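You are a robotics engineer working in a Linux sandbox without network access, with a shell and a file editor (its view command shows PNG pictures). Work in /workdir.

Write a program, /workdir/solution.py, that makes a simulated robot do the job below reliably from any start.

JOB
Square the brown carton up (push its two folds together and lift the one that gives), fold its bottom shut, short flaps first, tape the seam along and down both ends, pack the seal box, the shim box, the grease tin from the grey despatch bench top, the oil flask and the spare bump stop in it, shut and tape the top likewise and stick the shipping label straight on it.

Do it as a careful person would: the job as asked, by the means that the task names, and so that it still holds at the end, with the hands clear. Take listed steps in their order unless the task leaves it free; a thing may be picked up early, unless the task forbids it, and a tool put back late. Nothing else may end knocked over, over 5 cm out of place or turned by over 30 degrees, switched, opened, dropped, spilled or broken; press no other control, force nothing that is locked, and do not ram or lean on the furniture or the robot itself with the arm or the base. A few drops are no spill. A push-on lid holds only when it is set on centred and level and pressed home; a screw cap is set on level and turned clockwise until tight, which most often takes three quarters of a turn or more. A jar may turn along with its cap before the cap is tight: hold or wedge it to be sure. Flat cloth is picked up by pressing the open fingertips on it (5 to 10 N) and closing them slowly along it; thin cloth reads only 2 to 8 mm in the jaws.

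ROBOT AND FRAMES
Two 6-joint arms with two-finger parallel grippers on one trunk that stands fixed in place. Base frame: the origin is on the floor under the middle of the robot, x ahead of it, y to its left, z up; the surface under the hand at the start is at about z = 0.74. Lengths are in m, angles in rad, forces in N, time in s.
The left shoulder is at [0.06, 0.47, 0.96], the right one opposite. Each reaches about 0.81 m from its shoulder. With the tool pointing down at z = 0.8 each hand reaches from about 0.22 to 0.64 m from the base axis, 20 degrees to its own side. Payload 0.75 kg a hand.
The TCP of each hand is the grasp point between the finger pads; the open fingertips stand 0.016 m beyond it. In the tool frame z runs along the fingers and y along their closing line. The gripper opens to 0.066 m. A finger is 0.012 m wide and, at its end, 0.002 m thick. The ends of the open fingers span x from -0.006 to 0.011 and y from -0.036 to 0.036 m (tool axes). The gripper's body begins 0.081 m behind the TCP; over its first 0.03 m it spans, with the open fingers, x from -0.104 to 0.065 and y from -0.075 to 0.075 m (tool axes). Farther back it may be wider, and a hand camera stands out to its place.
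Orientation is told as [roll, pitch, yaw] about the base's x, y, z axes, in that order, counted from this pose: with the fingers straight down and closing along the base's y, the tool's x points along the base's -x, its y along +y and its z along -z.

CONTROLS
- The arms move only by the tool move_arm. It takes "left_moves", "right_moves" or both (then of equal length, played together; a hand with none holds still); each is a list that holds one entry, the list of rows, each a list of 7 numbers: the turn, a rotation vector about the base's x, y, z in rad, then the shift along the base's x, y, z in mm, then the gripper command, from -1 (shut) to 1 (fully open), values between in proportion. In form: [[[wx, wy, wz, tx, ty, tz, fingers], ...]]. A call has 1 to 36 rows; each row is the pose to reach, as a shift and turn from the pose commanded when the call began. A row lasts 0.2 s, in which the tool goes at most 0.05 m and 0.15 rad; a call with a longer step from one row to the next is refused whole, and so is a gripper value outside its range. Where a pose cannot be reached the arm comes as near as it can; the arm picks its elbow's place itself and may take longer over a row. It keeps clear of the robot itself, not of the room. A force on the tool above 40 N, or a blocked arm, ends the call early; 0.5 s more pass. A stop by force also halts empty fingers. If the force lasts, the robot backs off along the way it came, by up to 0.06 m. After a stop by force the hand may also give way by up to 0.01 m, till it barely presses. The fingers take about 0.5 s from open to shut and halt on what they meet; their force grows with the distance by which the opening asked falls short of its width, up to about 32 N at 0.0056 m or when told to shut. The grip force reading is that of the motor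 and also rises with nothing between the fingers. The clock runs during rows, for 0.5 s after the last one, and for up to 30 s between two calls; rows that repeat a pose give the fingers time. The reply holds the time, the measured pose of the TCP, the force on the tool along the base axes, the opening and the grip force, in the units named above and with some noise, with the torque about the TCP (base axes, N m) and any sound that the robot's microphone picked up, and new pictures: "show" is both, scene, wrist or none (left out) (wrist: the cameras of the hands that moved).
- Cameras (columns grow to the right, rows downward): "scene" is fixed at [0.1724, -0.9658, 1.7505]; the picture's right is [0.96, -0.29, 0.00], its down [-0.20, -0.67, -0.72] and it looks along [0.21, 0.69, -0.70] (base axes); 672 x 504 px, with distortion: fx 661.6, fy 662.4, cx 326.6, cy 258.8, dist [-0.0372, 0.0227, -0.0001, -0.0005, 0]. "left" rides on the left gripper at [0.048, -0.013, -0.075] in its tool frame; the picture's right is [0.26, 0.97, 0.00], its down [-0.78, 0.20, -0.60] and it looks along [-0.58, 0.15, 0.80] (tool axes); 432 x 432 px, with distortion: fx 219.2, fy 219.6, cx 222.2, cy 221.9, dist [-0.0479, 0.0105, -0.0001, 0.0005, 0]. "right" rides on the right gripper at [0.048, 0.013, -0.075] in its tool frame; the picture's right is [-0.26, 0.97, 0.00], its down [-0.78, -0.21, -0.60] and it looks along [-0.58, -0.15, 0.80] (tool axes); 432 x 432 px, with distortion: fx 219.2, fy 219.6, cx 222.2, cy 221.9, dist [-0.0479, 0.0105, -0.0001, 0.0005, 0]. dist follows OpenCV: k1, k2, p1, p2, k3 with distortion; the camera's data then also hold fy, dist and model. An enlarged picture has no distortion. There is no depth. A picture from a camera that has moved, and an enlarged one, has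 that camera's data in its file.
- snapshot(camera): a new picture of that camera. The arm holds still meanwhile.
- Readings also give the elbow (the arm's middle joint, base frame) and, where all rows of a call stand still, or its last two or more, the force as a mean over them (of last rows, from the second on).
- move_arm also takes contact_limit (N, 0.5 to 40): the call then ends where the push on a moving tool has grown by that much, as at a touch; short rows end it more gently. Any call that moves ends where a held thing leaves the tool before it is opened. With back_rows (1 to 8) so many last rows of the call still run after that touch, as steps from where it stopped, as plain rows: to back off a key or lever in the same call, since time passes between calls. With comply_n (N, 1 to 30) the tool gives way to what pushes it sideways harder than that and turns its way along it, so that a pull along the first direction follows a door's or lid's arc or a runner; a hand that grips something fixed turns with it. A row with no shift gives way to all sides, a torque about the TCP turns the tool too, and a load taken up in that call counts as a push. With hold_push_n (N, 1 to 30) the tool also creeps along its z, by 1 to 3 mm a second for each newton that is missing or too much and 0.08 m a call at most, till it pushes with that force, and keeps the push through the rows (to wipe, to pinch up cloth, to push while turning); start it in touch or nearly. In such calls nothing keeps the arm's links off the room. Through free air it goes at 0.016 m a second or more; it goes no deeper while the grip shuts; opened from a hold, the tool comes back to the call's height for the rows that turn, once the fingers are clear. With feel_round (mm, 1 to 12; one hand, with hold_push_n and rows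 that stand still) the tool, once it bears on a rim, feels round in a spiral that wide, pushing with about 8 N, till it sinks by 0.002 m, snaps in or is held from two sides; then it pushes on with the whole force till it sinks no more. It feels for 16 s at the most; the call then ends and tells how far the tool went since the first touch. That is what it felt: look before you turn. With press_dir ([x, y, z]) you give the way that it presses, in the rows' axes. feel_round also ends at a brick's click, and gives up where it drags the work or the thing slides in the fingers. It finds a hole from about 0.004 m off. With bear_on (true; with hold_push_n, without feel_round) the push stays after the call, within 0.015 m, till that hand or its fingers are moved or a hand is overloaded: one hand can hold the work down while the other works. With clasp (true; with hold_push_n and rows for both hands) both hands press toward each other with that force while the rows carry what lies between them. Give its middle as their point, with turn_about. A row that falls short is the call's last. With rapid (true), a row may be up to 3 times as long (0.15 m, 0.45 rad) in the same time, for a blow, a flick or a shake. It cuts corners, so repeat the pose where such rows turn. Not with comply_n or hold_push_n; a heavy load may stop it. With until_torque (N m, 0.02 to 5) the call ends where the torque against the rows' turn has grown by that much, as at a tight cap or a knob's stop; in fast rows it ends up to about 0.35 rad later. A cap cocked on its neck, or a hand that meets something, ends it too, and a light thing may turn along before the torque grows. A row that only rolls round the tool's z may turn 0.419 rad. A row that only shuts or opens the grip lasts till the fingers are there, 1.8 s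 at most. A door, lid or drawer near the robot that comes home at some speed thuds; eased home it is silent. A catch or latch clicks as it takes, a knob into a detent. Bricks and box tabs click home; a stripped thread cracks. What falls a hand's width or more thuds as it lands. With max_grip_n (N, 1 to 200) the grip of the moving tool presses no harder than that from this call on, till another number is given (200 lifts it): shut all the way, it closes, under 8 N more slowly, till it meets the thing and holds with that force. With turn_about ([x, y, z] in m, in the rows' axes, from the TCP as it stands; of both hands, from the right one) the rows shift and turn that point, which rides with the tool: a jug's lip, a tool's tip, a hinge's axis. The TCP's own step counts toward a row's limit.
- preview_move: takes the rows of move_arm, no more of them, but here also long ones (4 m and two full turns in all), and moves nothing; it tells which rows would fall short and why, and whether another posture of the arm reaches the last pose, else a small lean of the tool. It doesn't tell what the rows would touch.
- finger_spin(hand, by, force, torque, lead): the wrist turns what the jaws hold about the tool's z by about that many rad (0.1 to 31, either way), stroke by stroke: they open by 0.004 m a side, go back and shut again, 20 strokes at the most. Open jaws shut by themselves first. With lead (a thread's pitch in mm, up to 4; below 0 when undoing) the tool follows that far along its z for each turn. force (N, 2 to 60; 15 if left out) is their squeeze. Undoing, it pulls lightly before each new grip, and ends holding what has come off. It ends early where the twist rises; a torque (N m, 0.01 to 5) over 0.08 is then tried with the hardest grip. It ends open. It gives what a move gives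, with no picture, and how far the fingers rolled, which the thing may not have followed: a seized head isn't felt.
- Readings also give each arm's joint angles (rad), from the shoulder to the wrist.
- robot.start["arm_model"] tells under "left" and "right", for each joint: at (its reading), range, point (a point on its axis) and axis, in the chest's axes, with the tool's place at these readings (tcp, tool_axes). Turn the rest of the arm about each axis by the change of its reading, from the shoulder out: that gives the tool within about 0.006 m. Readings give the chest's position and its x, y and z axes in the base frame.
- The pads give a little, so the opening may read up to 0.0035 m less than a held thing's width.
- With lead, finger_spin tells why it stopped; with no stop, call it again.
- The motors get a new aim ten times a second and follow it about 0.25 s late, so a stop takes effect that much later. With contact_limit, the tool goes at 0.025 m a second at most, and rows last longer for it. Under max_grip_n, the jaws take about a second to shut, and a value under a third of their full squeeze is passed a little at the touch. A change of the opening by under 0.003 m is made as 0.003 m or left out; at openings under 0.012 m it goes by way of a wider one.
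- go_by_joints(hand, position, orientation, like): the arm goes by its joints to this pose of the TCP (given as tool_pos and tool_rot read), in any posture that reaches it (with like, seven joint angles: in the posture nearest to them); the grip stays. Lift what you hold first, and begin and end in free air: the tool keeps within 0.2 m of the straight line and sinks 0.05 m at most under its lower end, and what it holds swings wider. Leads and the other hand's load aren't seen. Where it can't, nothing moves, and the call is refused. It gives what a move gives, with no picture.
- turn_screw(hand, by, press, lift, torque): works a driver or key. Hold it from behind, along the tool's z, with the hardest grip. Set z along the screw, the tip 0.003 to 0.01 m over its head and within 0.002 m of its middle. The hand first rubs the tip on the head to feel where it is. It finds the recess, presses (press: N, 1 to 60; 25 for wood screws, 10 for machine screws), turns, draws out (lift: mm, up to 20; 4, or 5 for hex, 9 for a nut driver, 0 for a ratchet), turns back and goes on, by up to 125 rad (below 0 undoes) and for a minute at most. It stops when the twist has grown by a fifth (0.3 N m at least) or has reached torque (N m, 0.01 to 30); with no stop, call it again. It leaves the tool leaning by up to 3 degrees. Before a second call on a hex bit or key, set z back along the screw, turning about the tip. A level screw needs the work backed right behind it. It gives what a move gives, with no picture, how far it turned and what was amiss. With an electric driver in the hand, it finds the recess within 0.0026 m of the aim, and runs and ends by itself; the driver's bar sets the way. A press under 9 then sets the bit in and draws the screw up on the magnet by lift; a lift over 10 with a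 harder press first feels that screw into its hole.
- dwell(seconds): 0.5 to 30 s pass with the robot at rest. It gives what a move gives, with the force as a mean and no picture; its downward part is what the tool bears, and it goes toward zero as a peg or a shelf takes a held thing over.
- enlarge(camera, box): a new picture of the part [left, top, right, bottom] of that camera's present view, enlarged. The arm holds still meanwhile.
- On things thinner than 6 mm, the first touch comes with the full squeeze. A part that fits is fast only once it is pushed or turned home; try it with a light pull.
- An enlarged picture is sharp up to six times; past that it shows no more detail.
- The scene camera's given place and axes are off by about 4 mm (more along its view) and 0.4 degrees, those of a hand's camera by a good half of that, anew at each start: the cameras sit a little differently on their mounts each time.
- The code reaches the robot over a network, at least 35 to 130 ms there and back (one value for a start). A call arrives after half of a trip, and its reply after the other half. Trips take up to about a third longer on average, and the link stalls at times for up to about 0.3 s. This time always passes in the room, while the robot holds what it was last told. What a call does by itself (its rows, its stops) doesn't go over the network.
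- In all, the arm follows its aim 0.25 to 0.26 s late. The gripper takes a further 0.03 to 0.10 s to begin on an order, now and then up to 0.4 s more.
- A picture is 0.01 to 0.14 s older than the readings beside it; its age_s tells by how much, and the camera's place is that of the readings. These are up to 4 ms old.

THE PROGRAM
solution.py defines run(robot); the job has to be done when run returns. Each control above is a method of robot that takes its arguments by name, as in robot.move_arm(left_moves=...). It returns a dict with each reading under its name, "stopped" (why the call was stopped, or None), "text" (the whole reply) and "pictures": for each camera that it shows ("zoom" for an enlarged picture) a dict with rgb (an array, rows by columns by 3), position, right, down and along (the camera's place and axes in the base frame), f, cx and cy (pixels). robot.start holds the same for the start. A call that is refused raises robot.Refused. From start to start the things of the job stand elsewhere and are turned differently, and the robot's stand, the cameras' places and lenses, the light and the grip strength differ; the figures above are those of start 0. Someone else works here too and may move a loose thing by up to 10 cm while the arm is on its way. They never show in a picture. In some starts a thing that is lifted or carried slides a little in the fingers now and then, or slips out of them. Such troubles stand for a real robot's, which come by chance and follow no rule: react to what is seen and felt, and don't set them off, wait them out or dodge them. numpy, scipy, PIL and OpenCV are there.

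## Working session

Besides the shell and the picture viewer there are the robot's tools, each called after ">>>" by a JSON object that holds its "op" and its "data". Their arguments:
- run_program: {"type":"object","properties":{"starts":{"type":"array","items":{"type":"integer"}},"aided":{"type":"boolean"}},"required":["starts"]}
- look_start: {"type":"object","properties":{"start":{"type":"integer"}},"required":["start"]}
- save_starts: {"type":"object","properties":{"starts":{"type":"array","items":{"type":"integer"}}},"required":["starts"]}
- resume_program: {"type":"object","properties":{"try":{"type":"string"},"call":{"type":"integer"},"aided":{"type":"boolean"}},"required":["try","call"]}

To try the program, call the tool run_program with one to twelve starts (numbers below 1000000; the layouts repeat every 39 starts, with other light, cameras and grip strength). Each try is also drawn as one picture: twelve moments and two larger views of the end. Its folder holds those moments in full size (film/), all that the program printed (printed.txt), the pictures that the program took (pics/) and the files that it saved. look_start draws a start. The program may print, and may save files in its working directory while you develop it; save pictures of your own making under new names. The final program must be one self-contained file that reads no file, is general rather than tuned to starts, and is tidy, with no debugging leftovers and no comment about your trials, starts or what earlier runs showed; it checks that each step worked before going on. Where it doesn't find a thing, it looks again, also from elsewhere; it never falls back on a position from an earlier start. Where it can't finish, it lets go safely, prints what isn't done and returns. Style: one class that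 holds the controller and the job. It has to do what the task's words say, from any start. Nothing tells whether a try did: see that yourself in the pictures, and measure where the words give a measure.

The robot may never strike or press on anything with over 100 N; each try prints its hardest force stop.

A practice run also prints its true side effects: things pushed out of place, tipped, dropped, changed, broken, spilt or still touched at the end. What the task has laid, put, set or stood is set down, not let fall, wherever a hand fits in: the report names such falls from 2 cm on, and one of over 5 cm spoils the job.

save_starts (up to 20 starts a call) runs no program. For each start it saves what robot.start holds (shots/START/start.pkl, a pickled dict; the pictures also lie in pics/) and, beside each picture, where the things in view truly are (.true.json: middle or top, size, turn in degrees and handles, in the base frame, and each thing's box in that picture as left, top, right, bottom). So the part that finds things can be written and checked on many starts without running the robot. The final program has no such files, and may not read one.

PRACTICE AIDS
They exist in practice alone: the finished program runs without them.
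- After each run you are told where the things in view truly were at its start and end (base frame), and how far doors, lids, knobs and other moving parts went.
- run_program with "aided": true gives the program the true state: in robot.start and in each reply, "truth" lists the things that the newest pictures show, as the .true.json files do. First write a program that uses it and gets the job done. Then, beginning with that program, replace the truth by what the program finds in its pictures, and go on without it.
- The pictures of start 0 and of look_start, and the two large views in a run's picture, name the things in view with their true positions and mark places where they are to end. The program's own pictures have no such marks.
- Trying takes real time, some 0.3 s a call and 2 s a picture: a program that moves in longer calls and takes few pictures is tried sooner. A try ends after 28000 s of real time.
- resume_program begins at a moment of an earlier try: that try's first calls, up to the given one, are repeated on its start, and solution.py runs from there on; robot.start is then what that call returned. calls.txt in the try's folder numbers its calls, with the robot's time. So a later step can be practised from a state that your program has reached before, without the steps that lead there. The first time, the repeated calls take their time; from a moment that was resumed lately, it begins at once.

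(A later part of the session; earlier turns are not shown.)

```bash
cd /workdir && cat src/f_carton.py
```

```text
    # ------------------------------------------------------------ squaring the carton

    def left_fold(self):
        return self.carton @ inverse(lying(np.eye(4), self.corner))

    def crowding(self, frames, corner):
        """By how much, summed over these frames, the carton comes too near to what stands fast."""
        points = np.array([carton_points(frame, corner, self.flaps) for frame in frames])
        return sum(np.maximum(0.03 - block_gap(self.blocks[name], points).min(axis=1), 0).sum() for name in FIXTURES)

    def drag_way(self, aim):
        """The flat carton's way to where its left fold shall lie, turning early or late so as to keep clear."""
        middle = pose([(LENGTH + WIDTH) / 2, 0, 0])
        start = self.left_fold() @ middle
        change = difference(start, aim @ middle)
        ways = [[nudged(start, change * np.repeat([share**early, share ** (1 / early)], 3)) @ inverse(middle)
                 for share in np.linspace(0, 1, 9)] for early in (1, 2, 0.5)]
        return min(ways, key=lambda way: self.crowding([lying(fold, 0) for fold in way], 0))

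    def press_along(self, grip=1, **paths):
        """Presses the fingertips on a thing and draws it along their paths, leading on by as much as the arms trail."""
        press = {"hold_push_n": 6 / len(paths)}

        def over(end, height):
            return {hand: leaned(hand, shifted(path[end], height * Z)) for hand, path in paths.items()}

        self.travel(grip=dict.fromkeys(paths, grip), **over(0, 0.04))
        self.move(speed=0.05, free=paths, **{hand: shifted(path[0], 0.006 * Z) for hand, path in paths.items()})
        self.move(speed=0.015, rest=10, options=press, **{hand: path[0] for hand, path in paths.items()})
        first = {hand: self.offset(hand) for hand in paths}
        self.move(speed=0.06, spin=0.3, options=press, **{hand: path[1:] for hand, path in paths.items()})
        leads = {hand: (first[hand] - self.offset(hand)) * [1, 1, 0] for hand in paths}
        self.move(speed=0.04, options=press, **{hand: shifted(path[-1], leads[hand]) for hand, path in paths.items()})
        ways_up = {hand: [shifted(paths[hand][-1], 0.003 * Z), end] for hand, end in over(-1, 0.06).items()}
        self.move(speed=0.06, free=paths, **ways_up)

    def drag(self):
        """Slides the flat carton to the place for squaring, with both hands if the left one reaches it."""
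        aim = self.fold_place
        for slack in (0.006, 0.008, 0.012, 0.016, 0.02, 0.02, 0.025):
            if self.suits(partial(squaring, slide=self.slide), self.left_fold(), self.fold_place, slack):
                return
            way = self.drag_way(aim)
            paths = {"left": on_blank("left", way, 0.045), "right": on_blank("right", way, 0.33)}
            if min(-frame[2, 2] for frame in paths["left"]) < np.sin(55 * DEG):
                paths = {"right": on_blank("right", way, 0.21)}
                self.withdraw("left")
            self.press_along(**paths)
            self.note_carton(lying(way[-1], self.corner), self.corner, self.flaps)
            self.locate(corner=0.02, flaps=0.01)
            if "left" in paths:
                aim = beyond(aim, self.left_fold(), self.fold_place)
        raise Trouble("the flat carton could not be slid to its place")

    def open_blank(self, force):
        """Pushes the two folds together and lifts the right one, until the walls stay a little open."""
        fold = self.left_fold()
        margins = {dip: self.posture("left", at_left_fold(fold, 0, 0, dip * DEG))[1] for dip in range(55, 69)}
        steep = max(margins, key=lambda dip: (min(margins[dip], 0.12), dip))

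        def folds(degrees, push, gap=0.0, lift=0.0):
            dip, down = np.interp(degrees, [30, 70], [steep, 51]) * DEG, (lift == 0) * 3 * Z
            left, right = at_left_fold(fold, -gap, lift, dip), at_right_fold(fold, degrees * DEG, gap, lift)
            return dict(left=pressed("left", left, push * fold[:3, 0] - 2 * down),
                        right=pressed("right", right, -push * fold[:3, 0] - (degrees == 0) * down))

        self.travel(grip={"left": 1, "right": 1}, **folds(0, 0, 0.01, 0.06))
        self.move(free=SIDE, **folds(0, 0, 0.01, 0.012))
        self.settle(*SIDE)
        self.move(speed=0.015, **folds(0, 0, 0.01))
        self.move(speed=0.03, **folds(0, 8))
        flat = self.span()
        way = [folds(degrees, share * force) for degrees, share in ((5, 0.9), (8, 1), (18, 0.8), (30, 0.55))]
        self.move(speed=0.025, **{hand: [station[hand] for station in way] for hand in SIDE})
        opened = self.span() < flat - 0.008
        for degrees, push in ((45, 6), (60, 4.5), (75, 3.5)) if opened else ():
            self.move(speed=0.05, **folds(degrees, push))
        end = 25 * opened
        self.move(speed=0.06, **folds(end, 0, 0, 0.002))
        self.move(speed=0.1, free=SIDE, **folds(end, 0, 0.03, 0.03))
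        self.note_carton(lying(fold, (2 + 16 * opened) * DEG), (2 + 16 * opened) * DEG, self.flaps)
        self.locate(corner=0.2, flaps=0.02)

    def overbend(self):
        """Pushes the walls over, well past square, so that they spring back to about square.

        Where they would lean on the feeder, the carton is first slid away from it.
        """
        fold, rest, dip = self.left_fold(), self.corner / DEG, 51 * DEG

        def arc(start, end, rise=0.0):
            degrees = np.linspace(start, end, 8)[1:]
            pushes = np.interp(degrees, [55, 92, 135], [0.006, -0.008, -0.022])
            lifts = np.interp(degrees, [30, 70, 88, 135], [0.003, 0, -0.012, -0.009]) + rise * (135 - degrees) / 45
            return [hooked(fold, *station) for station in zip(degrees * DEG, pushes, lifts)]

        self.travel(grip={"left": 1, "right": 1},
                    left=at_left_fold(fold, -0.02, 0.04, dip), right=hooked(fold, self.corner, -0.02, 0.05))
        self.move(free=SIDE, left=at_left_fold(fold, -0.012, 0.008, dip), right=hooked(fold, self.corner, -0.02))
        self.move(speed=0.015, left=[at_left_fold(fold, x, 0, dip) for x in (-0.008, 0.002)],
                  right=[hooked(fold, self.corner, push) for push in (-0.01, 0.004)])
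        self.move(speed=0.08, right=arc(rest, 92))
        places = [fold @ pose([x, y, 0]) for x in np.arange(0, 0.11, 0.02) for y in (0, -0.015)]
        fold = self.best_place(places, overbending)
        if fold is not places[0]:
            self.move(speed=0.04, left=at_left_fold(fold, 0.003, 0, dip), right=arc(rest, 92)[-1])
        away = [at_left_fold(fold, x, z, dip) for x, z in ((-0.02, 0.008), (-0.07, 0.08), (-0.14, 0.18))]
        self.move(free=["left"], left=away)
        self.move(speed=0.06, right=arc(92, 135))
        self.call("dwell", seconds=10)
        self.move(speed=0.08, right=arc(135, 90, 0.024))
        self.move(free=["right"], right=hooked(fold, 90 * DEG, -0.05, 0.07))
        self.note_carton(lying(fold, np.pi / 2), np.pi / 2, self.flaps)
        self.locate(corner=0.25, flaps=0.02)

    def square(self):
        for _ in range(4):
            if self.corner < 10 * DEG:
                self.drag()
                self.open_blank(next(self.fold_pushes))
            if 10 * DEG <= self.corner < 68 * DEG:
                self.overbend()
            if self.corner >= 68 * DEG:
                return
        raise Trouble("the carton does not stay square")

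    # ------------------------------------------------------------ carrying the carton between both hands

    def clasping(self, hand, way, spot, steepest):
        """The hand's roll and tilts along the carton's way that keep it best within reach and clear of things."""
        tilts, best = np.arange(-steepest, steepest + 1, 4) * DEG, (np.inf,)
        blocks = [block for name, block in self.blocks.items() if name != "carton"]
        for roll in (1, -1):
            costs, paths, before = np.zeros(len(tilts)), [[] for _ in tilts], None
            for k, frame in enumerate(way):
                gap = 0.025 if k in (0, len(way) - 1) else 0.0
                poses = [at_end_wall(hand, frame, spot, tilt, gap, roll) for tilt in tilts]
                joints, margins = map(np.array, zip(*[joints_for(hand, tool) for tool in poses]))
                middles, radii = map(np.array, zip(*[arm_balls(hand, angles) for angles in joints]))
                clear = np.min([block_gap(block, middles) - radii for block in blocks], axis=(0, 2))
                own = block_gap(carton_block(frame, np.pi / 2, self.flaps), middles + gap * SIDE[hand] * frame[:3, 0])
                own = (own - radii)[radii > 0.015].reshape(len(tilts), -1).min(axis=1)
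                strides = 0 if before is None else ((joints[:, None] - before) ** 2).sum(axis=2)
                steps = strides**2 + costs + 20 * (tilts[:, None] - tilts) ** 2
                costs = steps.min(axis=1) + 4 * tilts**2 + 100 * np.maximum(0.3 - margins, 0) ** 2
                costs += 2e4 * np.maximum(0.025 - clear, 0) ** 2 + 5e4 * np.maximum(0.006 - own, 0) ** 2
                paths, before = [paths[j] + [tilt] for j, tilt in zip(steps.argmin(axis=1), tilts)], joints
            best = min(best, (costs.min(), roll, paths[costs.argmin()]))
        return best[1:]

    def carry(self, way, spot, steepest):
        """Takes the carton along the way, clasped by its end walls between an open and a shut hand."""
        aloft = {lift: [shifted(frame, lift * Z) for frame in way[1:-1]] for lift in np.arange(0, 0.08, 0.015)}
        way = [way[0], *aloft[min(aloft, key=lambda lift: self.crowding(aloft[lift], np.pi / 2) + 0.1 * lift)], way[-1]]
        grips = {hand: self.clasping(hand, way, spot, steepest) for hand in SIDE}
        shut = min(SIDE, key=lambda hand: np.abs(grips[hand][1]).max())
        clasp = dict(hold_push_n=6, clasp=True)

        def path(hand, gap, force, skew):
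            roll, tilts = grips[hand]
            target, gap = spot + skew * spot[1] * X, gap + 0.033 * abs(skew)
            return [pressed(hand, at_end_wall(hand, frame, target, tilt, gap, roll), force * SIDE[hand] * frame[:3, 0])
                    for frame, tilt in zip(way, tilts)]

        def hands(part, gap=0.0, force=0.0, skew=0.0):
            return {hand: path(hand, gap, force, skew)[part] for hand in SIDE}

        def check():
            if abs(self.span() - LENGTH - 0.01) > 0.02:
                raise Trouble("the carton is not between the hands")

        skew = 1 / np.tan(self.corner)
        self.travel(grip={shut: -1, OTHER[shut]: 1}, **hands(0, 0.024, 0, skew))
        self.move(free=SIDE, **hands(0, 0.01, 0, skew))
        self.move(speed=0.02, rest=0, **hands(0, 0.002, 0, skew))
        self.move(speed=0.02, rest=0, **hands(0, 0, 8, skew / 2))
        self.move(rest=10, options=clasp, **hands(0, 0, 8))
        check()
        resting = {round(frame[2, 2]): frame for frame in way if np.abs(frame[2, :3]).max() > 0.999}
        self.postures = list(resting.values())
        self.blocks["carton"] = pose([*way[-1][:2, 3], TABLE]), np.array([0.17, 0.17, 0.27])
        self.move(speed=0.07, spin=0.35, rest=0, **hands(slice(1, -1), 0, 8))
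        self.move(speed=0.02, options=clasp, **hands(-1, 0, 8))
        check()
        self.move(speed=0.06, free=SIDE, **hands(-1, 0.024))

    def stand_up(self):
        """Stands the squared carton on its top flaps; the open tube slips from hands that tilt much."""
        if self.carton[2, 2] < 0.5:
            self.square()
            way = standing_up(self.carton, self.pack_place)
            self.carry(way, STANDING_SPOT, 12)
            self.note_carton(way[-1], (self.corner + np.pi / 2) / 2, self.flaps)
            self.locate(corner=0.15)

    def tow(self, way):
        """Draws the open carton over the bench by one of its long flaps."""
        angle = self.flaps[0]
        self.travel(grip={"left": 1, "right": 1}, **{hand: round_flap(hand, way[0], angle, 0.065) for hand in SIDE})
        self.move(speed=0.08, free=SIDE, **{hand: round_flap(hand, way[0], angle) for hand in SIDE})
        self.move(grip={"left": -1, "right": -1}, rest=6, options={"max_grip_n": 12})
        self.move(speed=0.06, spin=0.3,
                  **{hand: [round_flap(hand, frame, angle) for frame in way[1:]] for hand in SIDE})
        self.move(grip={"left": 0, "right": 0}, rest=3)
        self.move(free=SIDE, **{hand: self.back_off(hand, 0.065) for hand in SIDE})

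    def shift(self, work, place):
        """Slides the standing carton to the place for some work, unless it stands well enough.

        Each further go aims beyond the place by as much as the last one fell short.
        """
        aim = place = at_height(place, self.carton[2, 3] - TABLE)
        for slack in (0.006, 0.009, 0.013, 0.02, 0.025):
            half_shut = 15 * DEG < self.flaps[0] < 75 * DEG
            if self.suits(work, self.carton, place, 0.025 if half_shut else slack):
                return
            if half_shut:
                self.spread_long_flaps()
            way = [blend(self.carton, aim, share) for share in np.linspace(0, 1, 7)]
            if self.flaps[0] > 75 * DEG:
                self.press_along(**{hand: [on_lid(hand, frame) for frame in way] for hand in SIDE})
            else:
                self.tow(way)
            self.note_carton(place, self.corner, self.flaps)
            self.locate(flaps=0.03)
            aim = beyond(aim, self.carton, place)
        raise Trouble("the carton could not be set at its place")

    def turn_over(self):
        """Turns the carton from its open flaps onto its taped bottom."""
        if self.flaps[4] < 1:
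            if self.carton[2, 2] > 0.5:
                self.shift(packing, self.pack_place)
            way = turning_over(self.carton, shifted(self.pack_place, -0.005 * X))
            end = self.carton
            if end[2, 2] >= -0.5:
                self.carry(way, TURNING_SPOT, 28)
                end = way[-1]
            self.note_carton(end @ pose(axes=rot(X * np.pi)), np.pi / 2, np.r_[OPEN, SHUT])
        self.locate(corner=0.03, flaps=0.1)
        self.withdraw("right")

    # ------------------------------------------------------------ folding the flaps

    def spread_long_flaps(self):
        """Bends both long flaps a little outward, since they bar the short ones if they lean in at all."""
        begin = np.clip(max(self.flaps[0], self.flaps[2]) / DEG + 22, 20, 65)

        def hands(*stations):
            return {hand: np.squeeze([inside_long_flap(hand, self.carton, *station) for station in stations])
                    for hand in SIDE}

        self.travel(grip={"left": -1, "right": -1}, **hands((begin, 0.05)))
        self.move(speed=0.08, free=SIDE, **hands((begin, 0)))
        self.move(speed=0.05, rest=12, **hands((0, 0), (-32, 0)))
        self.move(speed=0.08, free=SIDE, **hands((12, 0), (12, 0.05)))
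        self.flaps[[0, 2]] = -12 * DEG
        self.locate(flaps=[0.1, 0.04, 0.1, 0.04])

    def fold_short_flaps(self):
        """Holds both short flaps far down in the carton for a while, so that they spring back to about level."""
        if self.barred or max(self.flaps[0], self.flaps[2]) > (-6 if self.flaps[4] > 1 else 8) * DEG:
            self.spread_long_flaps()
        begin = min(self.flaps[1], self.flaps[3], 60 * DEG) / DEG

        def hands(angles, press=0.0):
            return {hand: [pressed(hand, frame, bending(2 + SIDE[hand], self.carton, degrees, begin))
                           for degrees, frame in zip(angles, on_short_flap(hand, self.carton, angles, press))]
                    for hand in SIDE}

        self.travel(grip={"left": -1, "right": -1}, **{hand: path[0] for hand, path in hands([begin], -0.025).items()})
        self.move(free=SIDE, **hands([begin], -0.012))
        self.move(speed=0.04, **hands(np.linspace(begin, begin + 28, 4)))
        reached = [apply(on_short_flap(hand, self.carton, [begin + 28])[0], FINGERTIP) for hand in SIDE]
        self.barred = self.span() - np.linalg.norm(reached[0] - reached[1]) > 0.024
        if self.barred:
            raise Trouble("the short flaps do not give")
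        self.move(speed=0.06, **hands(np.linspace(begin + 28, 158, 14)))
        self.call("dwell", seconds=12)
        self.move(speed=0.08, **{hand: on_short_flap(hand, self.carton, np.linspace(150, 70, 7)) for hand in SIDE})
        self.move(free=SIDE, **{hand: self.raised(hand, 0.08) for hand in SIDE})
        self.flaps[[1, 3]] = 87 * DEG
        self.locate(flaps=[0.05, 0.02, 0.05, 0.02])

    def fold_long_flaps(self):
        """Folds both long flaps down and leaves the left hand holding them."""
        carton, begin = self.carton, min(self.flaps[0], self.flaps[2]) / DEG

        def hands(angles, press):
            return {hand: [pressed(hand, on_long_flap(hand, carton, degrees, press),
                                   bending(1 + SIDE[hand], carton, degrees, begin) * [1, 1, 0])
                           for degrees in angles] for hand in SIDE}

        self.travel(grip={"left": 1, "right": -1}, **{hand: path[0] for hand, path in hands([begin], -0.025).items()})
        self.move(free=SIDE, **hands([begin], -0.012))
        self.move(speed=0.03, **hands(np.linspace(begin, max(begin, 45), 5), 0.004))
        self.move(speed=0.035, **hands(np.linspace(max(begin, 45), 90, 6), 0.004))
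        self.move(speed=0.03, rest=2, left=pressed("left", on_long_flap("left", carton, 90, 0.003), -12 * Z))
        self.move(free=["right"], right=[self.back_off("right", 0.04), shifted(self.back_off("right", 0.1), 0.03 * Z)])
        self.note_carton(carton, self.corner, np.r_[SHUT, self.flaps[4:]])
        self.jammed = (self.tool("left") - on_long_flap("left", carton, 90))[2, 3] > 0.012
        if not self.jammed:
            self.locate(["right"], 0.03, 0.02)
        if self.jammed or self.flaps[[0, 2]].min() < 80 * DEG:
            raise Trouble("the long flaps do not lie flat")
```

```bash
cd /workdir && cat src/g_tape.py src/h_job.py
```

```text
    # ------------------------------------------------------------ taping

    def right_gun(self):
        """Looks whether the tape gun has fallen on the rim of its roll, and if so tips it over on to its side."""
        views = self.overview()
        maps, grid = self.above(views, ["tape", "red"], TABLE + 0.05, (0.2, -0.9), (0.8, 0), 0.004)
        score, place = match(maps, grid, GUN_ON_RIM, np.arange(0, 360, 10) * DEG)
        if score < 1.25:
            return
        views, fits = views[:2] + self.views_of(place[:3, 3], ["right"]), []
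        for side in (1, -1):
            x, score = fit_shape(views, [self.eye(view) for view in views],
                                 lambda x: tape_boxes(on_rim(slid(place, x), side)), ("tape", "red"), [0.02, 0.02, 0.2])
            fits.append((score, on_rim(slid(place, x), side)))
        gun = max(fits, key=lambda fit: fit[0])[1]
        self.places["tape gun"] = standing(*gun[:2, 3], bearing(gun[:, 0]), 0)
        self.blocks["tape gun"] = gun @ pose(0.029 * Z), [0.1535, 0.0625, 0.029]
        top = apply(gun, ROLL - 0.008 * Z) + 0.053 * Z
        touch = leaned("right", tip_pose(top, slope((top - shoulder("right")) * [1, 1, 0], 75 * DEG), -Z))
        self.press_along(grip=-1, right=[touch, shifted(touch, -0.065 * gun[:3, 2])])

    def take_gun(self):
        """Raises the tape gun's handle in a light grip, so that it pivots to a steep lean, then grips it hard."""

        def ease(place, lean, tilt):
            grasp = gun_grasp(lean, tilt)
            way = [hovering("right", place @ grasp), place @ grasp @ pose(-0.04 * Z), *raising(place, grasp)]
            gaps = {name: self.gap("right", way[:3], [block])
                    for name, block in self.blocks.items() if name not in ("tape gun", "bench")}
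            body = min(gaps.pop("stand"), gaps.pop("right shoulder"))
            tightest = min(room("right", way) / 0.18, body / 0.03, min(gaps.values()) / 0.01, 1)
            return tightest + 0.006 * lean - 0.015 * abs(tilt)

        def choose(place):
            places = [place] if self.gun_home is None else [place, self.gun_home]
            choices = product((40, 30, 20, 10, 0), (0, 8, -8, 15, -15))
            return gun_grasp(*max(choices, key=lambda angles: min(ease(frame, *angles) for frame in places)))

        if self.gun_home is not None:
            self.right_gun()
        self.spot("tape gun")
        grasp = self.pick("tape gun", "right", choose, 12)
        if not self.holds("right"):
            self.release("right", 0.02)
            raise Trouble("the tape gun was not gripped")
        self.gun_home = self.places["tape gun"] if self.gun_home is None else self.gun_home
        self.gun_way, way = raising(self.gun_home, grasp), raising(self.places["tape gun"], grasp)
        self.move(speed=0.05, rest=3, right=way[1:-1])
        self.move(grip={"right": -1}, rest=6, options={"max_grip_n": 200})
        self.move(speed=0.08, free=["right"], right=[way[-1], leaned("right", shifted(way[-1], 0.05 * Z))])
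        self.held["right"] = "tape gun", inverse(gun_grasp(GUN_LEAN))

    def sight_gun(self):
        """Holds the tape gun over the carton's far end, and sees how it has come to sit in the fingers."""
        for station in ((0.16, 0.105), (0.13, 0.095), (0.18, 0.12)):
            grasp = inverse(self.held["right"][1])
            self.travel(right=leaned("right", gun_frame(self.carton, *station, 90) @ grasp))
            views, tool = [self.picture("left"), self.picture("scene")], self.tool("right")
            eyes = [self.eye(view) for view in views]
            x, score = fit_shape(views, eyes, lambda x: tape_boxes(tool @ inverse(nudged(grasp, x))),
                                 ("tape", "red"), [0.008, 0.002, 0.005, 0.01, 0.25, 0.01])
            if score > 0.4:
                self.held["right"] = "tape gun", inverse(nudged(grasp, x))
                return
        raise Trouble("the tape gun was not seen in the hand")

    def return_gun(self):
        """Lays the tape gun back; its head comes down first and turns it level in the fingers."""
        self.withdraw("left")
        self.travel(right=leaned("right", shifted(self.gun_way[-1], 0.03 * Z)))
        self.move(free=["right"], right=self.gun_way[:-3:-1])
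        self.move(speed=0.035, right=self.gun_way[-3::-1])
        self.held["right"] = "tape gun", inverse(self.gun_way[0]) @ self.gun_home
        self.gun_home = None
        self.release("right", 0.022)
        self.move(free=["right"], right=self.back_and_up("right", 0.025, 0.1))

    def tidy_gun(self):
        """Takes the tape gun back to its place if it slipped out on the way there."""
        if self.gun_home is not None:
            self.take_gun()
            self.return_gun()

    def roll(self, *stations, speed=0.04):
        """Takes the gun's roller through stations of the carton, and gives where it got to.

        A station is the roller's x and z, the gun's dip, and the push along x and along z.
        """
        gun, way = self.held["right"][1], []
        for x, z, dip, along, up in stations:
            frame = gun_frame(self.carton, x + 0.001 * along, z + 0.0005 * up, dip) @ inverse(gun)
            way.append(pressed("right", frame, self.carton[:3, :3] @ [along, 0, up], apply(gun, ROLLER)))
        self.move(speed=speed, right=way)
        return apply(inverse(self.carton) @ self.tool("right") @ gun, ROLLER)

    def tape_far_end(self):
        """Rolls the tape up the far end, feeling for the wall and its edge, and on to the top.

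        Where the push pries the fingers apart, the hand goes on by as much, so that the roller still presses enough.
        """
        self.roll((AT_END + 0.022, AT_TOP + 0.025, 90, 0, 0), (AT_END + 0.018, 0.016, 90, 0, 0), speed=0.08)
        self.rest_free(["right"])
        wall = self.roll((AT_END + 0.005, 0.009, 90, 0, 0), (AT_END, 0.009, 90, -2.5, 0), speed=0.025)[0]
        pried = np.clip(wall - 0.005 - self.roll((wall, 0.009, 90, -4.5, 0), speed=0.03)[0], 0, 0.007)
        self.roll(*[(wall - pried, z + pried / 2, 90, -4.5, 0) for z in (0.009, 0.045)], speed=0.03)
        for z in np.arange(-0.012, 0.015, 0.005):
            if self.roll((wall, AT_TOP + z, 90, -3.5, 0), speed=0.03)[0] < wall - 0.023:
                break
        self.roll((wall - 0.027, AT_TOP, 88, 0, -7), speed=0.025)
        if self.roll((0.04, AT_TOP, 80, -1, -8))[0] > 0.075:
            raise Trouble("the roller does not run along the seam")

    def tape_near_end(self):
        """Rolls the tape on along the seam and down the near end, and cuts it there."""
        level = self.roll((-0.03, AT_TOP, 60, -1, -7), (-0.08, AT_TOP, 36, -1, -6.5), (-0.1, AT_TOP, 35, -1, -6.5))[2]
        for x in np.arange(-0.115, -0.165, -0.005):
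            x, _, z = self.roll((x, AT_TOP, 35, -1, -6), speed=0.03)
            if z < level - 0.0065:
                break
        else:
            raise Trouble("the roller did not get over the near edge")
        wall = self.roll((x, 0.044, 35, 1, 0), (x + 0.003, 0.044, 35, 3, 0), speed=0.03)[0]
        pried = self.roll((wall, 0.044, 35, 5, 0), (wall, 0.028, 35, 5, 0), speed=0.03)[0] - wall
        low = np.clip(0.007 + 1.4 * pried, 0.015, 0.023)
        self.roll((wall, low, 35, 5, 0), speed=0.03)
        self.roll((wall, low, 56, 3.5, 0))
        self.roll((-0.16, low, 56, 0, 0), (-0.162, 0.095, 56, 0, 0), (-0.07, 0.125, 66, 0, 0), speed=0.06)
        self.rest_free(["right"])

    def run_tape(self):
        """Tapes the seam and both ends, while the left hand holds the carton: astride the seam, then beside it."""
        carton = self.carton
        self.tape_far_end()
        lifted = on_long_flap("left", carton, 90, -0.012)
        self.move(speed=0.06, free=["left"], left=[lifted, shifted(lifted, carton[:3, :3] @ [-0.02, 0, 0.028])])
        self.move(free=["left"], left=beside_seam(carton, -0.025))
        self.move(speed=0.05, left=[beside_seam(carton, 0.003), pressed("left", beside_seam(carton, 0.003), -12 * Z)])
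        self.tape_near_end()
        away = leaned("left", shifted(beside_seam(carton, 0), 0.08 * Z + 0.05 * carton[:3, 1]))
        self.move(speed=0.06, free=["left"], left=[beside_seam(carton, -0.012), away])

    def tape_shares(self):
        """How much of the far end's upper part, of the seam and of the near end's upper part is seen to be taped."""
        carton, views = self.carton, []
        for hand, end in (("right", 1), ("left", -1)):
            target = apply(carton, [end * (LENGTH / 2 - 0.01), 0, ON_END - 0.01])
            steps = [(0.17, 0.04, 0.17), (0.15, 0.1, 0.17), (0.12, 0.16, 0.17), (0.09, 0.16, 0.22)]
            places = [target + carton[:3, :3] @ [end * out, SIDE[hand] * aside, up] for out, aside, up in steps]
            views += self.look(hand, target, places)
        views.append(self.picture("scene"))
        down = np.linspace([LENGTH / 2 + CARD, 0, ON_END - 0.012], [LENGTH / 2 + CARD, 0, ON_END - 0.036], 6)
        seam = np.linspace([-0.106, 0, ON_END], [0.106, 0, ON_END], 40)
        shares = []
        for line, normal in ((down, X), (seam, Z), (down * [-1, 1, 1], -X)):
            points = apply(carton, line[:, None] + np.array([-0.006, 0.006, -0.06, -0.05, 0.05, 0.06])[:, None] * Y)
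            taped = np.zeros((len(line), 2), bool)
            for view in views:
                eye = self.eye(view)
                if unit(eye[:3, 3] - points[0, 0]) @ carton[:3, :3] @ normal > 0.15:
                    saturation = sample(view["saturation"], project(view, eye, points))
                    taped |= saturation[:, :2] > max(0.45, np.median(saturation[:, 2:]) + 0.1)
            shares.append(taped.all(axis=1).mean())
        return np.array(shares)

    def taped(self):
        return self.flaps[[0, 2]].min() > 75 * DEG and (self.tape_shares() >= [0.8, 0.92, 0.8]).all()

    def seal(self):
        """Folds the long flaps over the short ones and tapes them."""
        if self.taped():
            return
        if self.jammed:
            self.shift(packing, self.pack_place)
            self.fold_short_flaps()
        self.shift(taping, self.work_place)
        self.fold_long_flaps()
        self.take_gun()
        self.sight_gun()
        self.run_tape()
        self.return_gun()
        self.locate(corner=0.03, flaps=0.02)
        if not self.taped():
            raise Trouble("the tape does not cover the seam and both ends")

    # ------------------------------------------------------------ packing and labelling

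    def pack(self, name):
        """Sets an item down at its place in the carton."""

        def choose(place):
            for grasp in self.packing_grasps(name, place):
                return grasp
            raise Trouble(f"the {name} cannot be gripped for packing")

        if self.packed(name):
            del self.blocks[name]
            return
        self.spot(name)
        for _ in range(3):
            if not self.packing_grasps(name, self.places[name]):
                self.park(name)
        self.take_item(name, "left", choose)
        way = into_slot(self.carton, name, self.held["left"][1])
        over = leaned("left", way[0])
        self.travel(rise=0.14, left=over)
        for end in (2, 4, 6):
            self.move(speed=0.06, left=way[max(end - 2, 1):end])
            if self.offset("left")[2] > 0.013:
                self.move(speed=0.08, free=["left"], left=way[end - 2:0:-1] + [over])
                self.locate(["left"], 0.02, 0.1)
                raise Trouble("the hand came down on a flap")
        self.move(speed=0.025, left=way[6:])
        if not self.holds("left"):
            raise Trouble(f"the {name} slipped out")
        self.release("left")
        self.handled = None
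        self.move(speed=0.08, free=["left"], left=[shifted(way[-1], 0.12 * Z), over])
        self.locate(["left"], 0.02, 0.05)
        if not self.packed(name):
            raise Trouble(f"the {name} is not in the carton")
        del self.blocks[name]

    def packed(self, name, slack=0.0):
        """Whether an item's place lies within the carton, and its bottom is shut."""
        spot = np.abs(apply(inverse(self.carton), self.places[name][:3, 3])[:2]) - slack
        return self.flaps[4] > 75 * DEG and (spot < [LENGTH / 2, WIDTH / 2]).all()

    def take_label(self):
        """Peels the label off its feeder, with the hand swung so that the arm reaches both feeder and carton."""
        label = self.spot("label")
        places = [slid(self.carton, [x, y, turn])
                  for y in np.arange(0, -0.1, -0.03) for x, turn in ((0, 0), (0, 0.2), (-0.02, -0.2))]
        choices = product(places, sorted(range(-45, 41, 5), key=abs))
        place, self.label_swing = self.best_place(choices, lambda choice: labelling(label, choice[1], choice[0]))
        self.shift(partial(labelling, label, self.label_swing), place)
        self.withdraw("right")
        label = self.spot("label")
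        way = peeling(label, self.label_swing)
        self.travel(grip={"left": -0.3}, left=way[0])
        self.settle("left")
        self.move(speed=0.05, free=["left"], left=way[1])
        self.settle("left")
        self.move(grip={"left": -1}, rest=5, options={"max_grip_n": 200})
        self.move(speed=0.04, left=way[2:])
        self.move(free=["left"], left=self.raised("left", 0.12))
        if self.find_near("label", [self.picture("scene")], label, 0.01, 10) is not None:
            raise Trouble("the label did not come off its feeder")
        self.held["left"] = "label", inverse(way[1]) @ label

    def dab(self, x, y):
        """Presses the right fingertips on a spot of the label."""
        self.move(speed=0.06, free=["right"], right=[self.raised("right", 0.025), dabbing(self.carton, x, y, 0.012)])
        self.move(speed=0.025, right=dabbing(self.carton, x, y, -0.008))

    def lay_label(self):
        """Lays the label along the carton's top, and lets it go once the right hand has pressed its far end on."""
        way = laying(self.carton, self.label_swing)
        self.travel(left=way[0])
        self.settle("left")
        self.move(speed=0.04, left=way[1:5])
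        del self.held["left"]
        self.travel(grip={"right": -1}, right=dabbing(self.carton, 0.04, 0, 0.03))
        self.dab(0.035, 0)
        self.move(grip={"left": -0.7}, rest=3)
        self.move(speed=0.03, left=way[5])
        self.move(free=["left"], left=way[6])

    def label_turn(self):
        """By how many degrees the label on the carton's top is askew, or None if it is not there."""
        middle, views = apply(self.carton, [0, LABEL_Y, ON_END]), self.views_of(self.carton[:3, 3], SIDE)
        maps, grid = self.above(views, ["light"], middle[2], middle[:2] - 0.11, middle[:2] + 0.11, 0.0015)
        angles = bearing(self.carton[:, 0]) + np.arange(-44, 45, 2) * DEG
        score, frame = match(maps, grid, THINGS["label"][3][:2], angles)
        if score < 0.25 or np.linalg.norm(frame[:3, 3] - middle) > 0.04:
            return None
        return (bearing(frame[:, 0]) - bearing(self.carton[:, 0])) / DEG

    def label(self):
        """Sticks the label on the carton's top and presses it down all over."""
        if "left" not in self.held and self.label_turn() is None:
            self.take_label()
        if "left" in self.held:
            self.lay_label()
        self.travel(grip={"right": -1}, right=dabbing(self.carton, 0.04, 0, 0.03))
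        for x, y in product((0.04, 0.012, -0.016, -0.044), (0, 0.024, -0.024)):
            self.dab(x, y)
        self.move(free=["right"], right=self.raised("right", 0.08))
        self.locate(corner=0.02, flaps=0.01)
        turn = self.label_turn()
        if turn is None:
            raise Trouble("the label is not on the carton")
        if abs(turn) > 8:
            print(f"The label is {abs(turn):.0f} degrees askew.")

    # ------------------------------------------------------------ the job

    def let_go(self, keep=None):
        """Gets both hands free, and empty but for the thing to keep."""
        for hand in SIDE:
            if hand in self.held and not self.holds(hand):
                self.release(hand, 0.066)
            if hand not in self.held and self.grip[hand] < -0.9:
                self.move(grip={hand: -0.5}, rest=3)
        for hand in SIDE:
            start = self.goal[hand] if hand in self.held else self.back_off(hand, 0.015)
            with suppress(Trouble):
                self.move(speed=0.06, free=[hand], **{hand: [start, leaned(hand, shifted(start, 0.06 * Z))]})
        for hand, (name, _) in list(self.held.items()):
            if name == "tape gun":
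                self.return_gun()
            elif name != keep:
                self.set_down(hand, self.places[name])

    def recover(self):
        """Lets go after a step went wrong, and looks how the carton and the item that was being handled now stand."""
        self.let_go(keep="label")
        if "carton" in self.blocks:
            self.locate(corner=0.2, flaps=0.3)
        if self.handled:
            over_carton = self.packed(self.handled, 0.04)
            try:
                self.trace(self.handled)
            except Missing:
                if not over_carton:
                    raise
                print(f"The {self.handled} slipped out over the carton and is not on the bench, so it fell inside.")
                self.places[self.handled] = at_height(self.carton, 0)
            self.handled = None
        self.upset = False

    def attempt(self, step, *arguments, tries=4):
        """Does a step, and begins it anew if it goes wrong."""
        for count in range(1, tries + 1):
            try:
                if self.upset:
                    self.recover()
                return step(*arguments)
            except Trouble as trouble:
                self.note_trouble(trouble)
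                if count == tries:
                    raise

    def note_trouble(self, trouble):
        print(f"At {self.state['time_s']:.0f} s: {trouble}.")
        self.upset = True

    def prepare(self):
        self.survey()
        self.plan()

    def steps(self):
        return [("find the things", self.prepare),
                ("make room on the bench", self.clear_bench),
                ("square the carton up", self.square),
                ("stand it up", self.stand_up),
                ("fold the bottom's short flaps", self.fold_short_flaps),
                ("shut and tape the bottom", self.seal),
                ("put the tape gun back", self.tidy_gun),
                ("turn the carton over", self.turn_over),
                *[(f"pack the {name}", self.pack, name) for name in SLOTS],
                ("fold the top's short flaps", self.fold_short_flaps),
                ("shut and tape the top", self.seal),
                ("stick the label on", self.label),
                ("put the tape gun back", self.tidy_gun)]

    def work(self):
        """Does the steps in turn, tells what could not be done and takes the hands away."""
        left_to_do = self.steps()
        try:
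            while left_to_do:
                self.attempt(*left_to_do[0][1:])
                del left_to_do[0]
            print("The carton is packed, taped and labelled.")
        except Exception as failure:
            print(f"Giving up ({failure!r}). Not done:", "; ".join(step[0] for step in left_to_do))
            with suppress(Trouble):
                self.let_go()
        for hand in [*SIDE, *SIDE]:
            with suppress(Trouble):
                self.withdraw(hand)
```

```bash
cd /workdir && grep -n "def room" -A14 src/a_geom.py; grep -n "def leaned" -A22 src/a_geom.py; grep -n "def thing_block" -A14 src/a_geom.py; grep -n "FIXTURES\|GUN_BALLS" src/*.py; cat runs/160_start70/printed.txt; cat runs/160_start66/printed.txt; cat runs/160_start74/printed.txt; cat dev/j.py
```

```text
301:def room(hand, frames):
302-    """The arm's least margin on a way through these poses."""
303-    joints, least = joints_for(hand, frames[0])
304-    for start, end in zip(frames, frames[1:]):
305-        for share in (0.25, 0.5, 0.75, 1):
306-            joints, margin = joints_for(hand, blend(start, end, share), joints)
307-            least = min(least, margin)
308-    return least
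309-
310-
311-def easiest(hand, way, choices):
312-    """The first of the choices for which the arm has room on way(choice), else the one with the most room."""
313-    return max(choices, key=lambda choice: min(room(hand, way(choice)), 0.25))
314-
315-
282:def leaned(hand, frame):
283-    """The pose, leaned about its TCP as far as the arm's length asks, or to keep the wrist bent."""
284-    for _ in range(45):
285-        joints, home = joints_for(hand, frame)[0], shoulder(hand) - frame[:3, 3]
286-        if np.linalg.norm(apply(frame, -0.2 * Z) - shoulder(hand)) > 0.585 or joints[1] > 1.17:
287-            axis = np.cross(home, frame[:3, 2])
288-        elif joints[4] < 0.3:
289-            axis = np.cross(home, Z)
290-        else:
291-            break
292-        frame = nudged(frame, np.r_[0, 0, 0, 2 * DEG * unit(axis)])
293-    return frame
294-
295-
296-def hovering(hand, grasp):
297-    """The pose from which a hand looks at what it is about to grip."""
298-    return leaned(hand, grasp @ pose(-0.09 * Z))
299-
300-
301-def room(hand, frames):
302-    """The arm's least margin on a way through these poses."""
303-    joints, least = joints_for(hand, frames[0])
304-    for start, end in zip(frames, frames[1:]):
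399:def thing_block(name, place, shape=None):
400-    """The block that a thing takes up, mirrored into the bench; the label's block is that of its feeder."""
401-    length, width, height, _ = shape or THINGS[name]
402-    if name == "label":
403-        return place @ pose(0.0135 * X), np.array([0.072, 0.062, height])
404-    return place, np.array([length, width, height])
405-
406-
407-def tape_boxes(gun):
408-    """Middles, axes and half sizes of boxes that make up the gun's roll and the tape that runs to its roller."""
409-    frames = [gun @ pose(ROLL, rot(Z * angle)) for angle in np.arange(6) * np.pi / 6]
410-    frames = np.array(frames + [gun @ pose([0.106, -0.011, 0.029], rot(-Z * 62 * DEG)), gun @ pose(ROLLER)])
411-    halves = [[0.0516, 0.0138, 0.024]] * 6 + [[0.052, 0.001, 0.024], [0.011, 0.011, 0.024]]
412-    return frames[:, :3, 3], frames[:, :3, :3].transpose(0, 2, 1), np.array(halves)
413-
src/a_geom.py:16:FIXTURES = ("label", "tape gun", "board", "stand")
src/a_geom.py:54:GUN_BALLS = np.array([[*ROLL, 0.056], [*ROLLER, 0.028], [0.1, -0.03, 0.029, 0.03], [-0.14, -0.0165, 0.029, 0.02]])
src/a_geom.py:424:    return GUN_BALLS if name == "tape gun" else [[x * (length - width), 0, height / 2, 1.3 * width] for x in (-1, 1)]
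src/a_poses.py:231:    gun = [apply(gun_frame(low, x, 0, dip), GUN_BALLS[:, :3] + [0.02, 0.04, 0]) for x, dip in ((0.14, 90), (-0.16, 56))]
src/e_bench.py:33:            misfit = self.misfit(work(place), FIXTURES)
src/f_carton.py:10:        return sum(np.maximum(0.03 - block_gap(self.blocks[name], points).min(axis=1), 0).sum() for name in FIXTURES)
At 146 s: a move was stopped (stopped in row 5 (left hand): the held thing left the tool; the commanded pose is now the measured one).
At 248 s: a move was stopped (stopped in row 3 (right hand): the force on the tool passed its limit at 62 N (the readings are from after the stop); the commanded pose is now the measured one).
At 267 s: a move was stopped (stopped in row 3 (right hand): the force on the tool passed its limit at 46 N (the readings are from after the stop); the commanded pose is now the measured one).
At 286 s: a move was stopped (stopped in row 3 (right hand): the force on the tool passed its limit at 49 N (the readings are from after the stop); the commanded pose is now the measured one).
At 305 s: a move was stopped (stopped in row 3 (right hand): the force on the tool passed its limit at 40 N (the readings are from after the stop); the commanded pose is now the measured one).
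Giving up (Trouble('a move was stopped (stopped in row 3 (right hand): the force on the tool passed its limit at 40 N (the readings are from after the stop); the commanded pose is now the measured one)')). Not done: square the carton up; stand it up; fold the bottom's short flaps; shut and tape the bottom; put the tape gun back; turn the carton over; pack the seal box; pack the shim box; pack the grease tin; pack the oil flask; pack the spare bump stop; fold the top's short flaps; shut and tape the top; stick the label on; put the tape gun back
At 693 s: the left arm cannot reach [0.27 0.32 1.03].
At 734 s: the left arm cannot reach [0.27 0.32 1.03].
At 776 s: the left arm cannot reach [0.27 0.32 1.03].
At 818 s: the left arm cannot reach [0.27 0.32 0.98].
Giving up (Trouble('the left arm cannot reach [0.27 0.32 0.98]')). Not done: pack the shim box; pack the grease tin; pack the oil flask; pack the spare bump stop; fold the top's short flaps; shut and tape the top; stick the label on; put the tape gun back
At 1078 s: a move was stopped (stopped in row 23 (right hand): the held thing left the tool; the commanded pose is now the measured one).
At 1285 s: the tape gun was not found.
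At 1372 s: the tape gun was not found.
At 1459 s: the tape gun was not found.
At 1547 s: the tape gun was not found.
Giving up (Missing('the tape gun was not found')). Not done: put the tape gun back
from lab import *
import traceback,functools
CFG=json.load(open('/workdir/dev/cfg.json'))
TN={'label':'shipping label','tape gun':'red tape gun'}
def where(e): return [f'{x.name}' for x in traceback.extract_tb(e.__traceback__) if '_cls' in x.filename][-5:]
class J(Lab):
    verbose=False
    def call(s,name,**k):
        r=Packer.call(s,name,**k); s.n+=1; s.take(r); s.raw=r
        ex=[l[:200] for l in r['text'].split('\n') if not l.startswith(('time_s','left_','right_','chest','left joints','right joints','taken','stops so')) and name!='enlarge']
        if ex and not r.get('stopped'): s.p('text',*ex)
        if name=='move_arm':
            F={h:np.linalg.norm(r[h+'_force']) for h in SIDE}
            who=['',*[x.name for x in traceback.extract_stack() if '_cls' in x.filename and x.name not in('move','play','swing','roll','call','<lambda>')]][-1]
            if (s.verbose and who!='travel') or max(F.values())>30: s.st(' ',who,f'{s.span():.4f}')
            if who in CFG.get('film',[]): s.film()
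            if who in CFG.get('wrist',[]): s.tag=who; s.picture('left'); s.tag=''
        return r
    def move(s,**k):
        who=['',*[x.name for x in traceback.extract_stack() if '_cls' in x.filename and x.name not in('roll',)]][-1]
        P={h:np.reshape(k[h],(-1,4,4)) for h in SIDE if h in k}; n=max([1]+[len(p) for p in P.values()]); st=CFG.get('split',{}).get(who)
        if not st or n==1: return super().move(**k)
        for i in range(0,n,st): super().move(**{**k,**{h:p[i:i+st] for h,p in P.items()},'free':k.get('free',()) if i+st>=n else ()})
    def film(s):
        P=s.carton[:3,3]; r=CFG.get('r',.24); keep=dict(s.state); s.truth={}
        if not hasattr(s,'sc'): s.sc={k:v for k,v in s.robot.snapshot(camera='scene')['pictures']['scene'].items() if k not in('rgb','truth')}; s.n+=1
        q=apply(inverse(camera_pose(s.sc)),P); u=q[:2]/q[2]*s.sc['f']+[s.sc['cx'],s.sc['cy']]; w=r/q[2]*s.sc['f']; u=np.clip(u,w,[672-w,504-w])
        s.call('enlarge',camera='scene',box=[int(a) for a in np.r_[u-w,u+w]]); C,th,f=s.tell('   film',())
        if C is not None: s.p('      tips',*[(apply(inverse(C)@s.tool(h),FINGERTIP)*1e3).round(0) for h in SIDE])
    def locate(s,*a,**k):
        before=s.carton; s.truth={k:v for k,v in s.truth.items() if not any(w in k for w in('wall','flap','carton'))}; s.tag='locate'
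        try: super().locate(*a,**k)
        finally:
            C,th,f=s.true_carton(); s.tag=''
            if C is not None:
                if C[:3,2]@s.carton[:3,2]<0: C=C@pose(axes=rot(X*np.pi)); f=f[[6,5,4,7,2,1,0,3]]; th=np.pi-th
                d=difference(C,s.carton)*[1e3,1e3,1e3,57.3,57.3,57.3]; m=difference(before,s.carton)*[1e3,1e3,1e3,57.3,57.3,57.3]
                s.p('locate',s.carton[:2,3],f'{bearing(s.carton[:,0])/DEG:.0f} err',d.round(0)[[0,1,2,5]],'moved',m.round(0)[[0,1,5]],f'th {s.corner/DEG:.0f}/{th/DEG:.0f}',(s.flaps[:4]/DEG).round(0).astype(int),(f/DEG).round(0).astype(int))
        s.p(f'  share {LAST[0]:.2f}')
    def find_near(s,name,views,*a,**k):
        P=super().find_near(name,views,*a,**k); t=s.truth.get(TN.get(name,name))
        if P is None: s.p('find',name,'NONE',t and t['centre'])
        elif t: s.p('find',name,P[:2,3],f'{bearing(P[:,0])/DEG:.0f} err',((P[:2,3]-t['centre'][:2])*1e3).round(0),f"{wrap(bearing(P[:,0])/DEG-t['yaw']-90*(name=='label'),180):.0f}" if 'tin' not in name and 'bump' not in name else '',f"tilt {t['tilt']}" if t['tilt'] else '')
        return P
    gun_home=None; upset=barred=jammed=False; misses=[]; fold_pushes=cycle(CFG.get("pushes",(16,19,14,22)))
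    def note_trouble(s,e):
        s.p('RECOVER',str(e).replace('a move was stopped (stopped in ','').replace('; the commanded pose is now the measured one)','').replace('(the readings are from after the stop)',''),where(e)); s.st(); s.upset=True
        d={k:v for k,v in s.__dict__.items() if k not in NOSAVE and not callable(v)}; d['state']={k:v for k,v in s.state.items() if k!='pictures'}; pickle.dump(d,open(f'ck_t{s.n}.pkl','wb'))
        s.count=getattr(s,'count',0)+1
        if CFG.get('fatal') and s.count>=CFG['fatal']: raise KeyboardInterrupt
    def plan(s):
        t=time.time(); super().plan(); f=lambda P:f'({P[0,3]:.2f},{P[1,3]:.2f},{bearing(P[:,0])/DEG:.0f})'
        s.p('plan',f(s.fold_place),f(s.work_place),f(s.pack_place),f'slide {s.slide} t{time.time()-t:.0f} edges {s.near_edge:.2f} {s.left_edge:.2f} fit',[round(s.misfit(w(p),("label","tape gun","board","stand"))*1e3) for w,p in ((partial(squaring,slide=s.slide),s.fold_place),(taping,s.work_place),(packing,s.pack_place))])
    def set_down(s,hand,place):
        s.p('set_down',hand,s.held[hand][0],place[:2,3]); return super().set_down(hand,place)
    def release(s,hand,*a):
        n=s.held[hand][0]
        if n in SLOTS and not a and 'carton' in s.blocks and s.tool(hand)[2,3]<.85 and s.flaps[4]>1:
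            s.truth.pop(n,0); s.call('snapshot',camera='left'); t=s.truth.get(n)
            if t: s.p('DROP',n[:4],f"{(t['centre'][2]-TABLE-.0075-SLOTS[n][0][2]-THINGS[n][2]/2)*1e3:.0f} t{t['tilt']:.0f} e{s.offset(hand)[2]*1e3:.0f}")
        return super().release(hand,*a)
    def gun_true(s,guess):
        t=s.truth['red tape gun']; hb=np.array([.1535,.0625,.029])
        def res(x):
            G=nudged(guess,x); R=G[:3,:3]
            return np.r_[(apply(G,[0,0,.029])-t['centre'])*1e3,(apply(G,[-.094,-.0165,.029])-t['handles'][0])*1e3,np.degrees(np.arccos(np.clip(R[2,2],-1,1)))-t['tilt'],
              np.degrees(wrap(np.arctan2(R[1,0],R[0,0])-DEG*t['yaw']))*np.hypot(R[0,0],R[1,0]),(2*np.abs(R[2])@hb-np.diff(t['foot_top_z'])[0])*500,x[3:]]
        return nudged(guess,least_squares(res,np.zeros(6)).x)
    def gun_note(s,tag):
        if 'red tape gun' in s.fresh:
            G=s.gun_true(s.tool('right')@s.held['right'][1]); g=inverse(G)@s.tool('right')
            s.p(tag,'gun in hand',(difference(gun_grasp(52),g)*[1e3,1e3,1e3,57.3,57.3,57.3]).round(1)); return inverse(g)
    def sight_gun(s):
        s.tag='gun'
        try: super().sight_gun(); share=LAST[0]
        finally: s.tag=''
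        g=inverse(s.held['right'][1]); T=s.tool('right')@s.held['right'][1]; e=''
        if 'red tape gun' in s.truth: G=s.gun_true(T); e=((apply(T,ROLLER)-apply(G,ROLLER))@s.carton[:3,:3]*1e3).round(0),(rotvec(T@inverse(G))@s.carton[:3,:3]/DEG).round(0)
        s.p(f'sight {share:.2f}',(difference(gun_grasp(40),g)*[1e3,1e3,1e3,57.3,57.3,57.3]).round(1),'err',e)
    def roll(s,*st,**k):
        r=super().roll(*st,**k)
        if CFG.get('rolls'): s.p('  roll',np.round(st[-1],3),'->',(r*1e3).round(0),f"o{s.opening('right'):.4f}")
        if CFG.get('rolls',0)>1: s.true_roller()
        return r
    def true_roller(s):
        s.truth={}; s.picture('scene'); C,_,_=s.true_carton()
        if C[2,2]<0: C=C@pose(axes=rot(X*np.pi))
        if C[:3,0]@s.carton[:3,0]<0: C=C@pose(axes=rot(Z*np.pi))
        G=inverse(C)@s.gun_true(s.tool('right')@s.held['right'][1])
        D=inverse(s.carton)@C
        s.p('      true roller',(apply(G,ROLLER)*1e3).round(0),'dip',round(np.degrees(np.arctan2(-G[2,0],G[0,0]))),'axle',(G[:3,2]).round(2),'carton',(D[:3,3]*1e3).round(0),f'{bearing(D[:,0])/DEG:.1f}')
    def tape_shares(s):
        s.tag='tape'; r=super().tape_shares(); s.tag=''; s.p('tape',r); return r
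    def label_turn(s):
        s.tag='label'; r=super().label_turn(); s.tag=''; t=s.truth.get('shipping label'); s.p('label',r,t and (t['centre'],t['yaw'],t['tilt'])); return r
if CFG.get('patch'): exec(compile(open(f"/workdir/dev/{CFG['patch']}.py").read(),'patch_cls','exec'))
def run(robot):
    res=CFG.get('resume'); s=J(robot,resume=res); go=not res; s.verbose=False
    try:
        for name,(_,step,*a) in zip('survey clear square stand short1 bottom gun1 turn seal shim grease oil spare short2 top label gun2'.split(),s.steps()):
            if go:
                s.verbose=name in CFG.get('verbose',[]); t=time.time(); s.attempt(step,*a); s.ck(name,f'real {time.time()-t:.0f}')
                if name==CFG.get('stop'): break
            go=go or name==res[1]
        s.withdraw(*SIDE); s.p('END')
    except Trouble as e: s.p('TROUBLE',e,where(e)); s.st()
    except KeyboardInterrupt: pass
    except Exception: s.p(traceback.format_exc()[-1500:])
    s.save()
```

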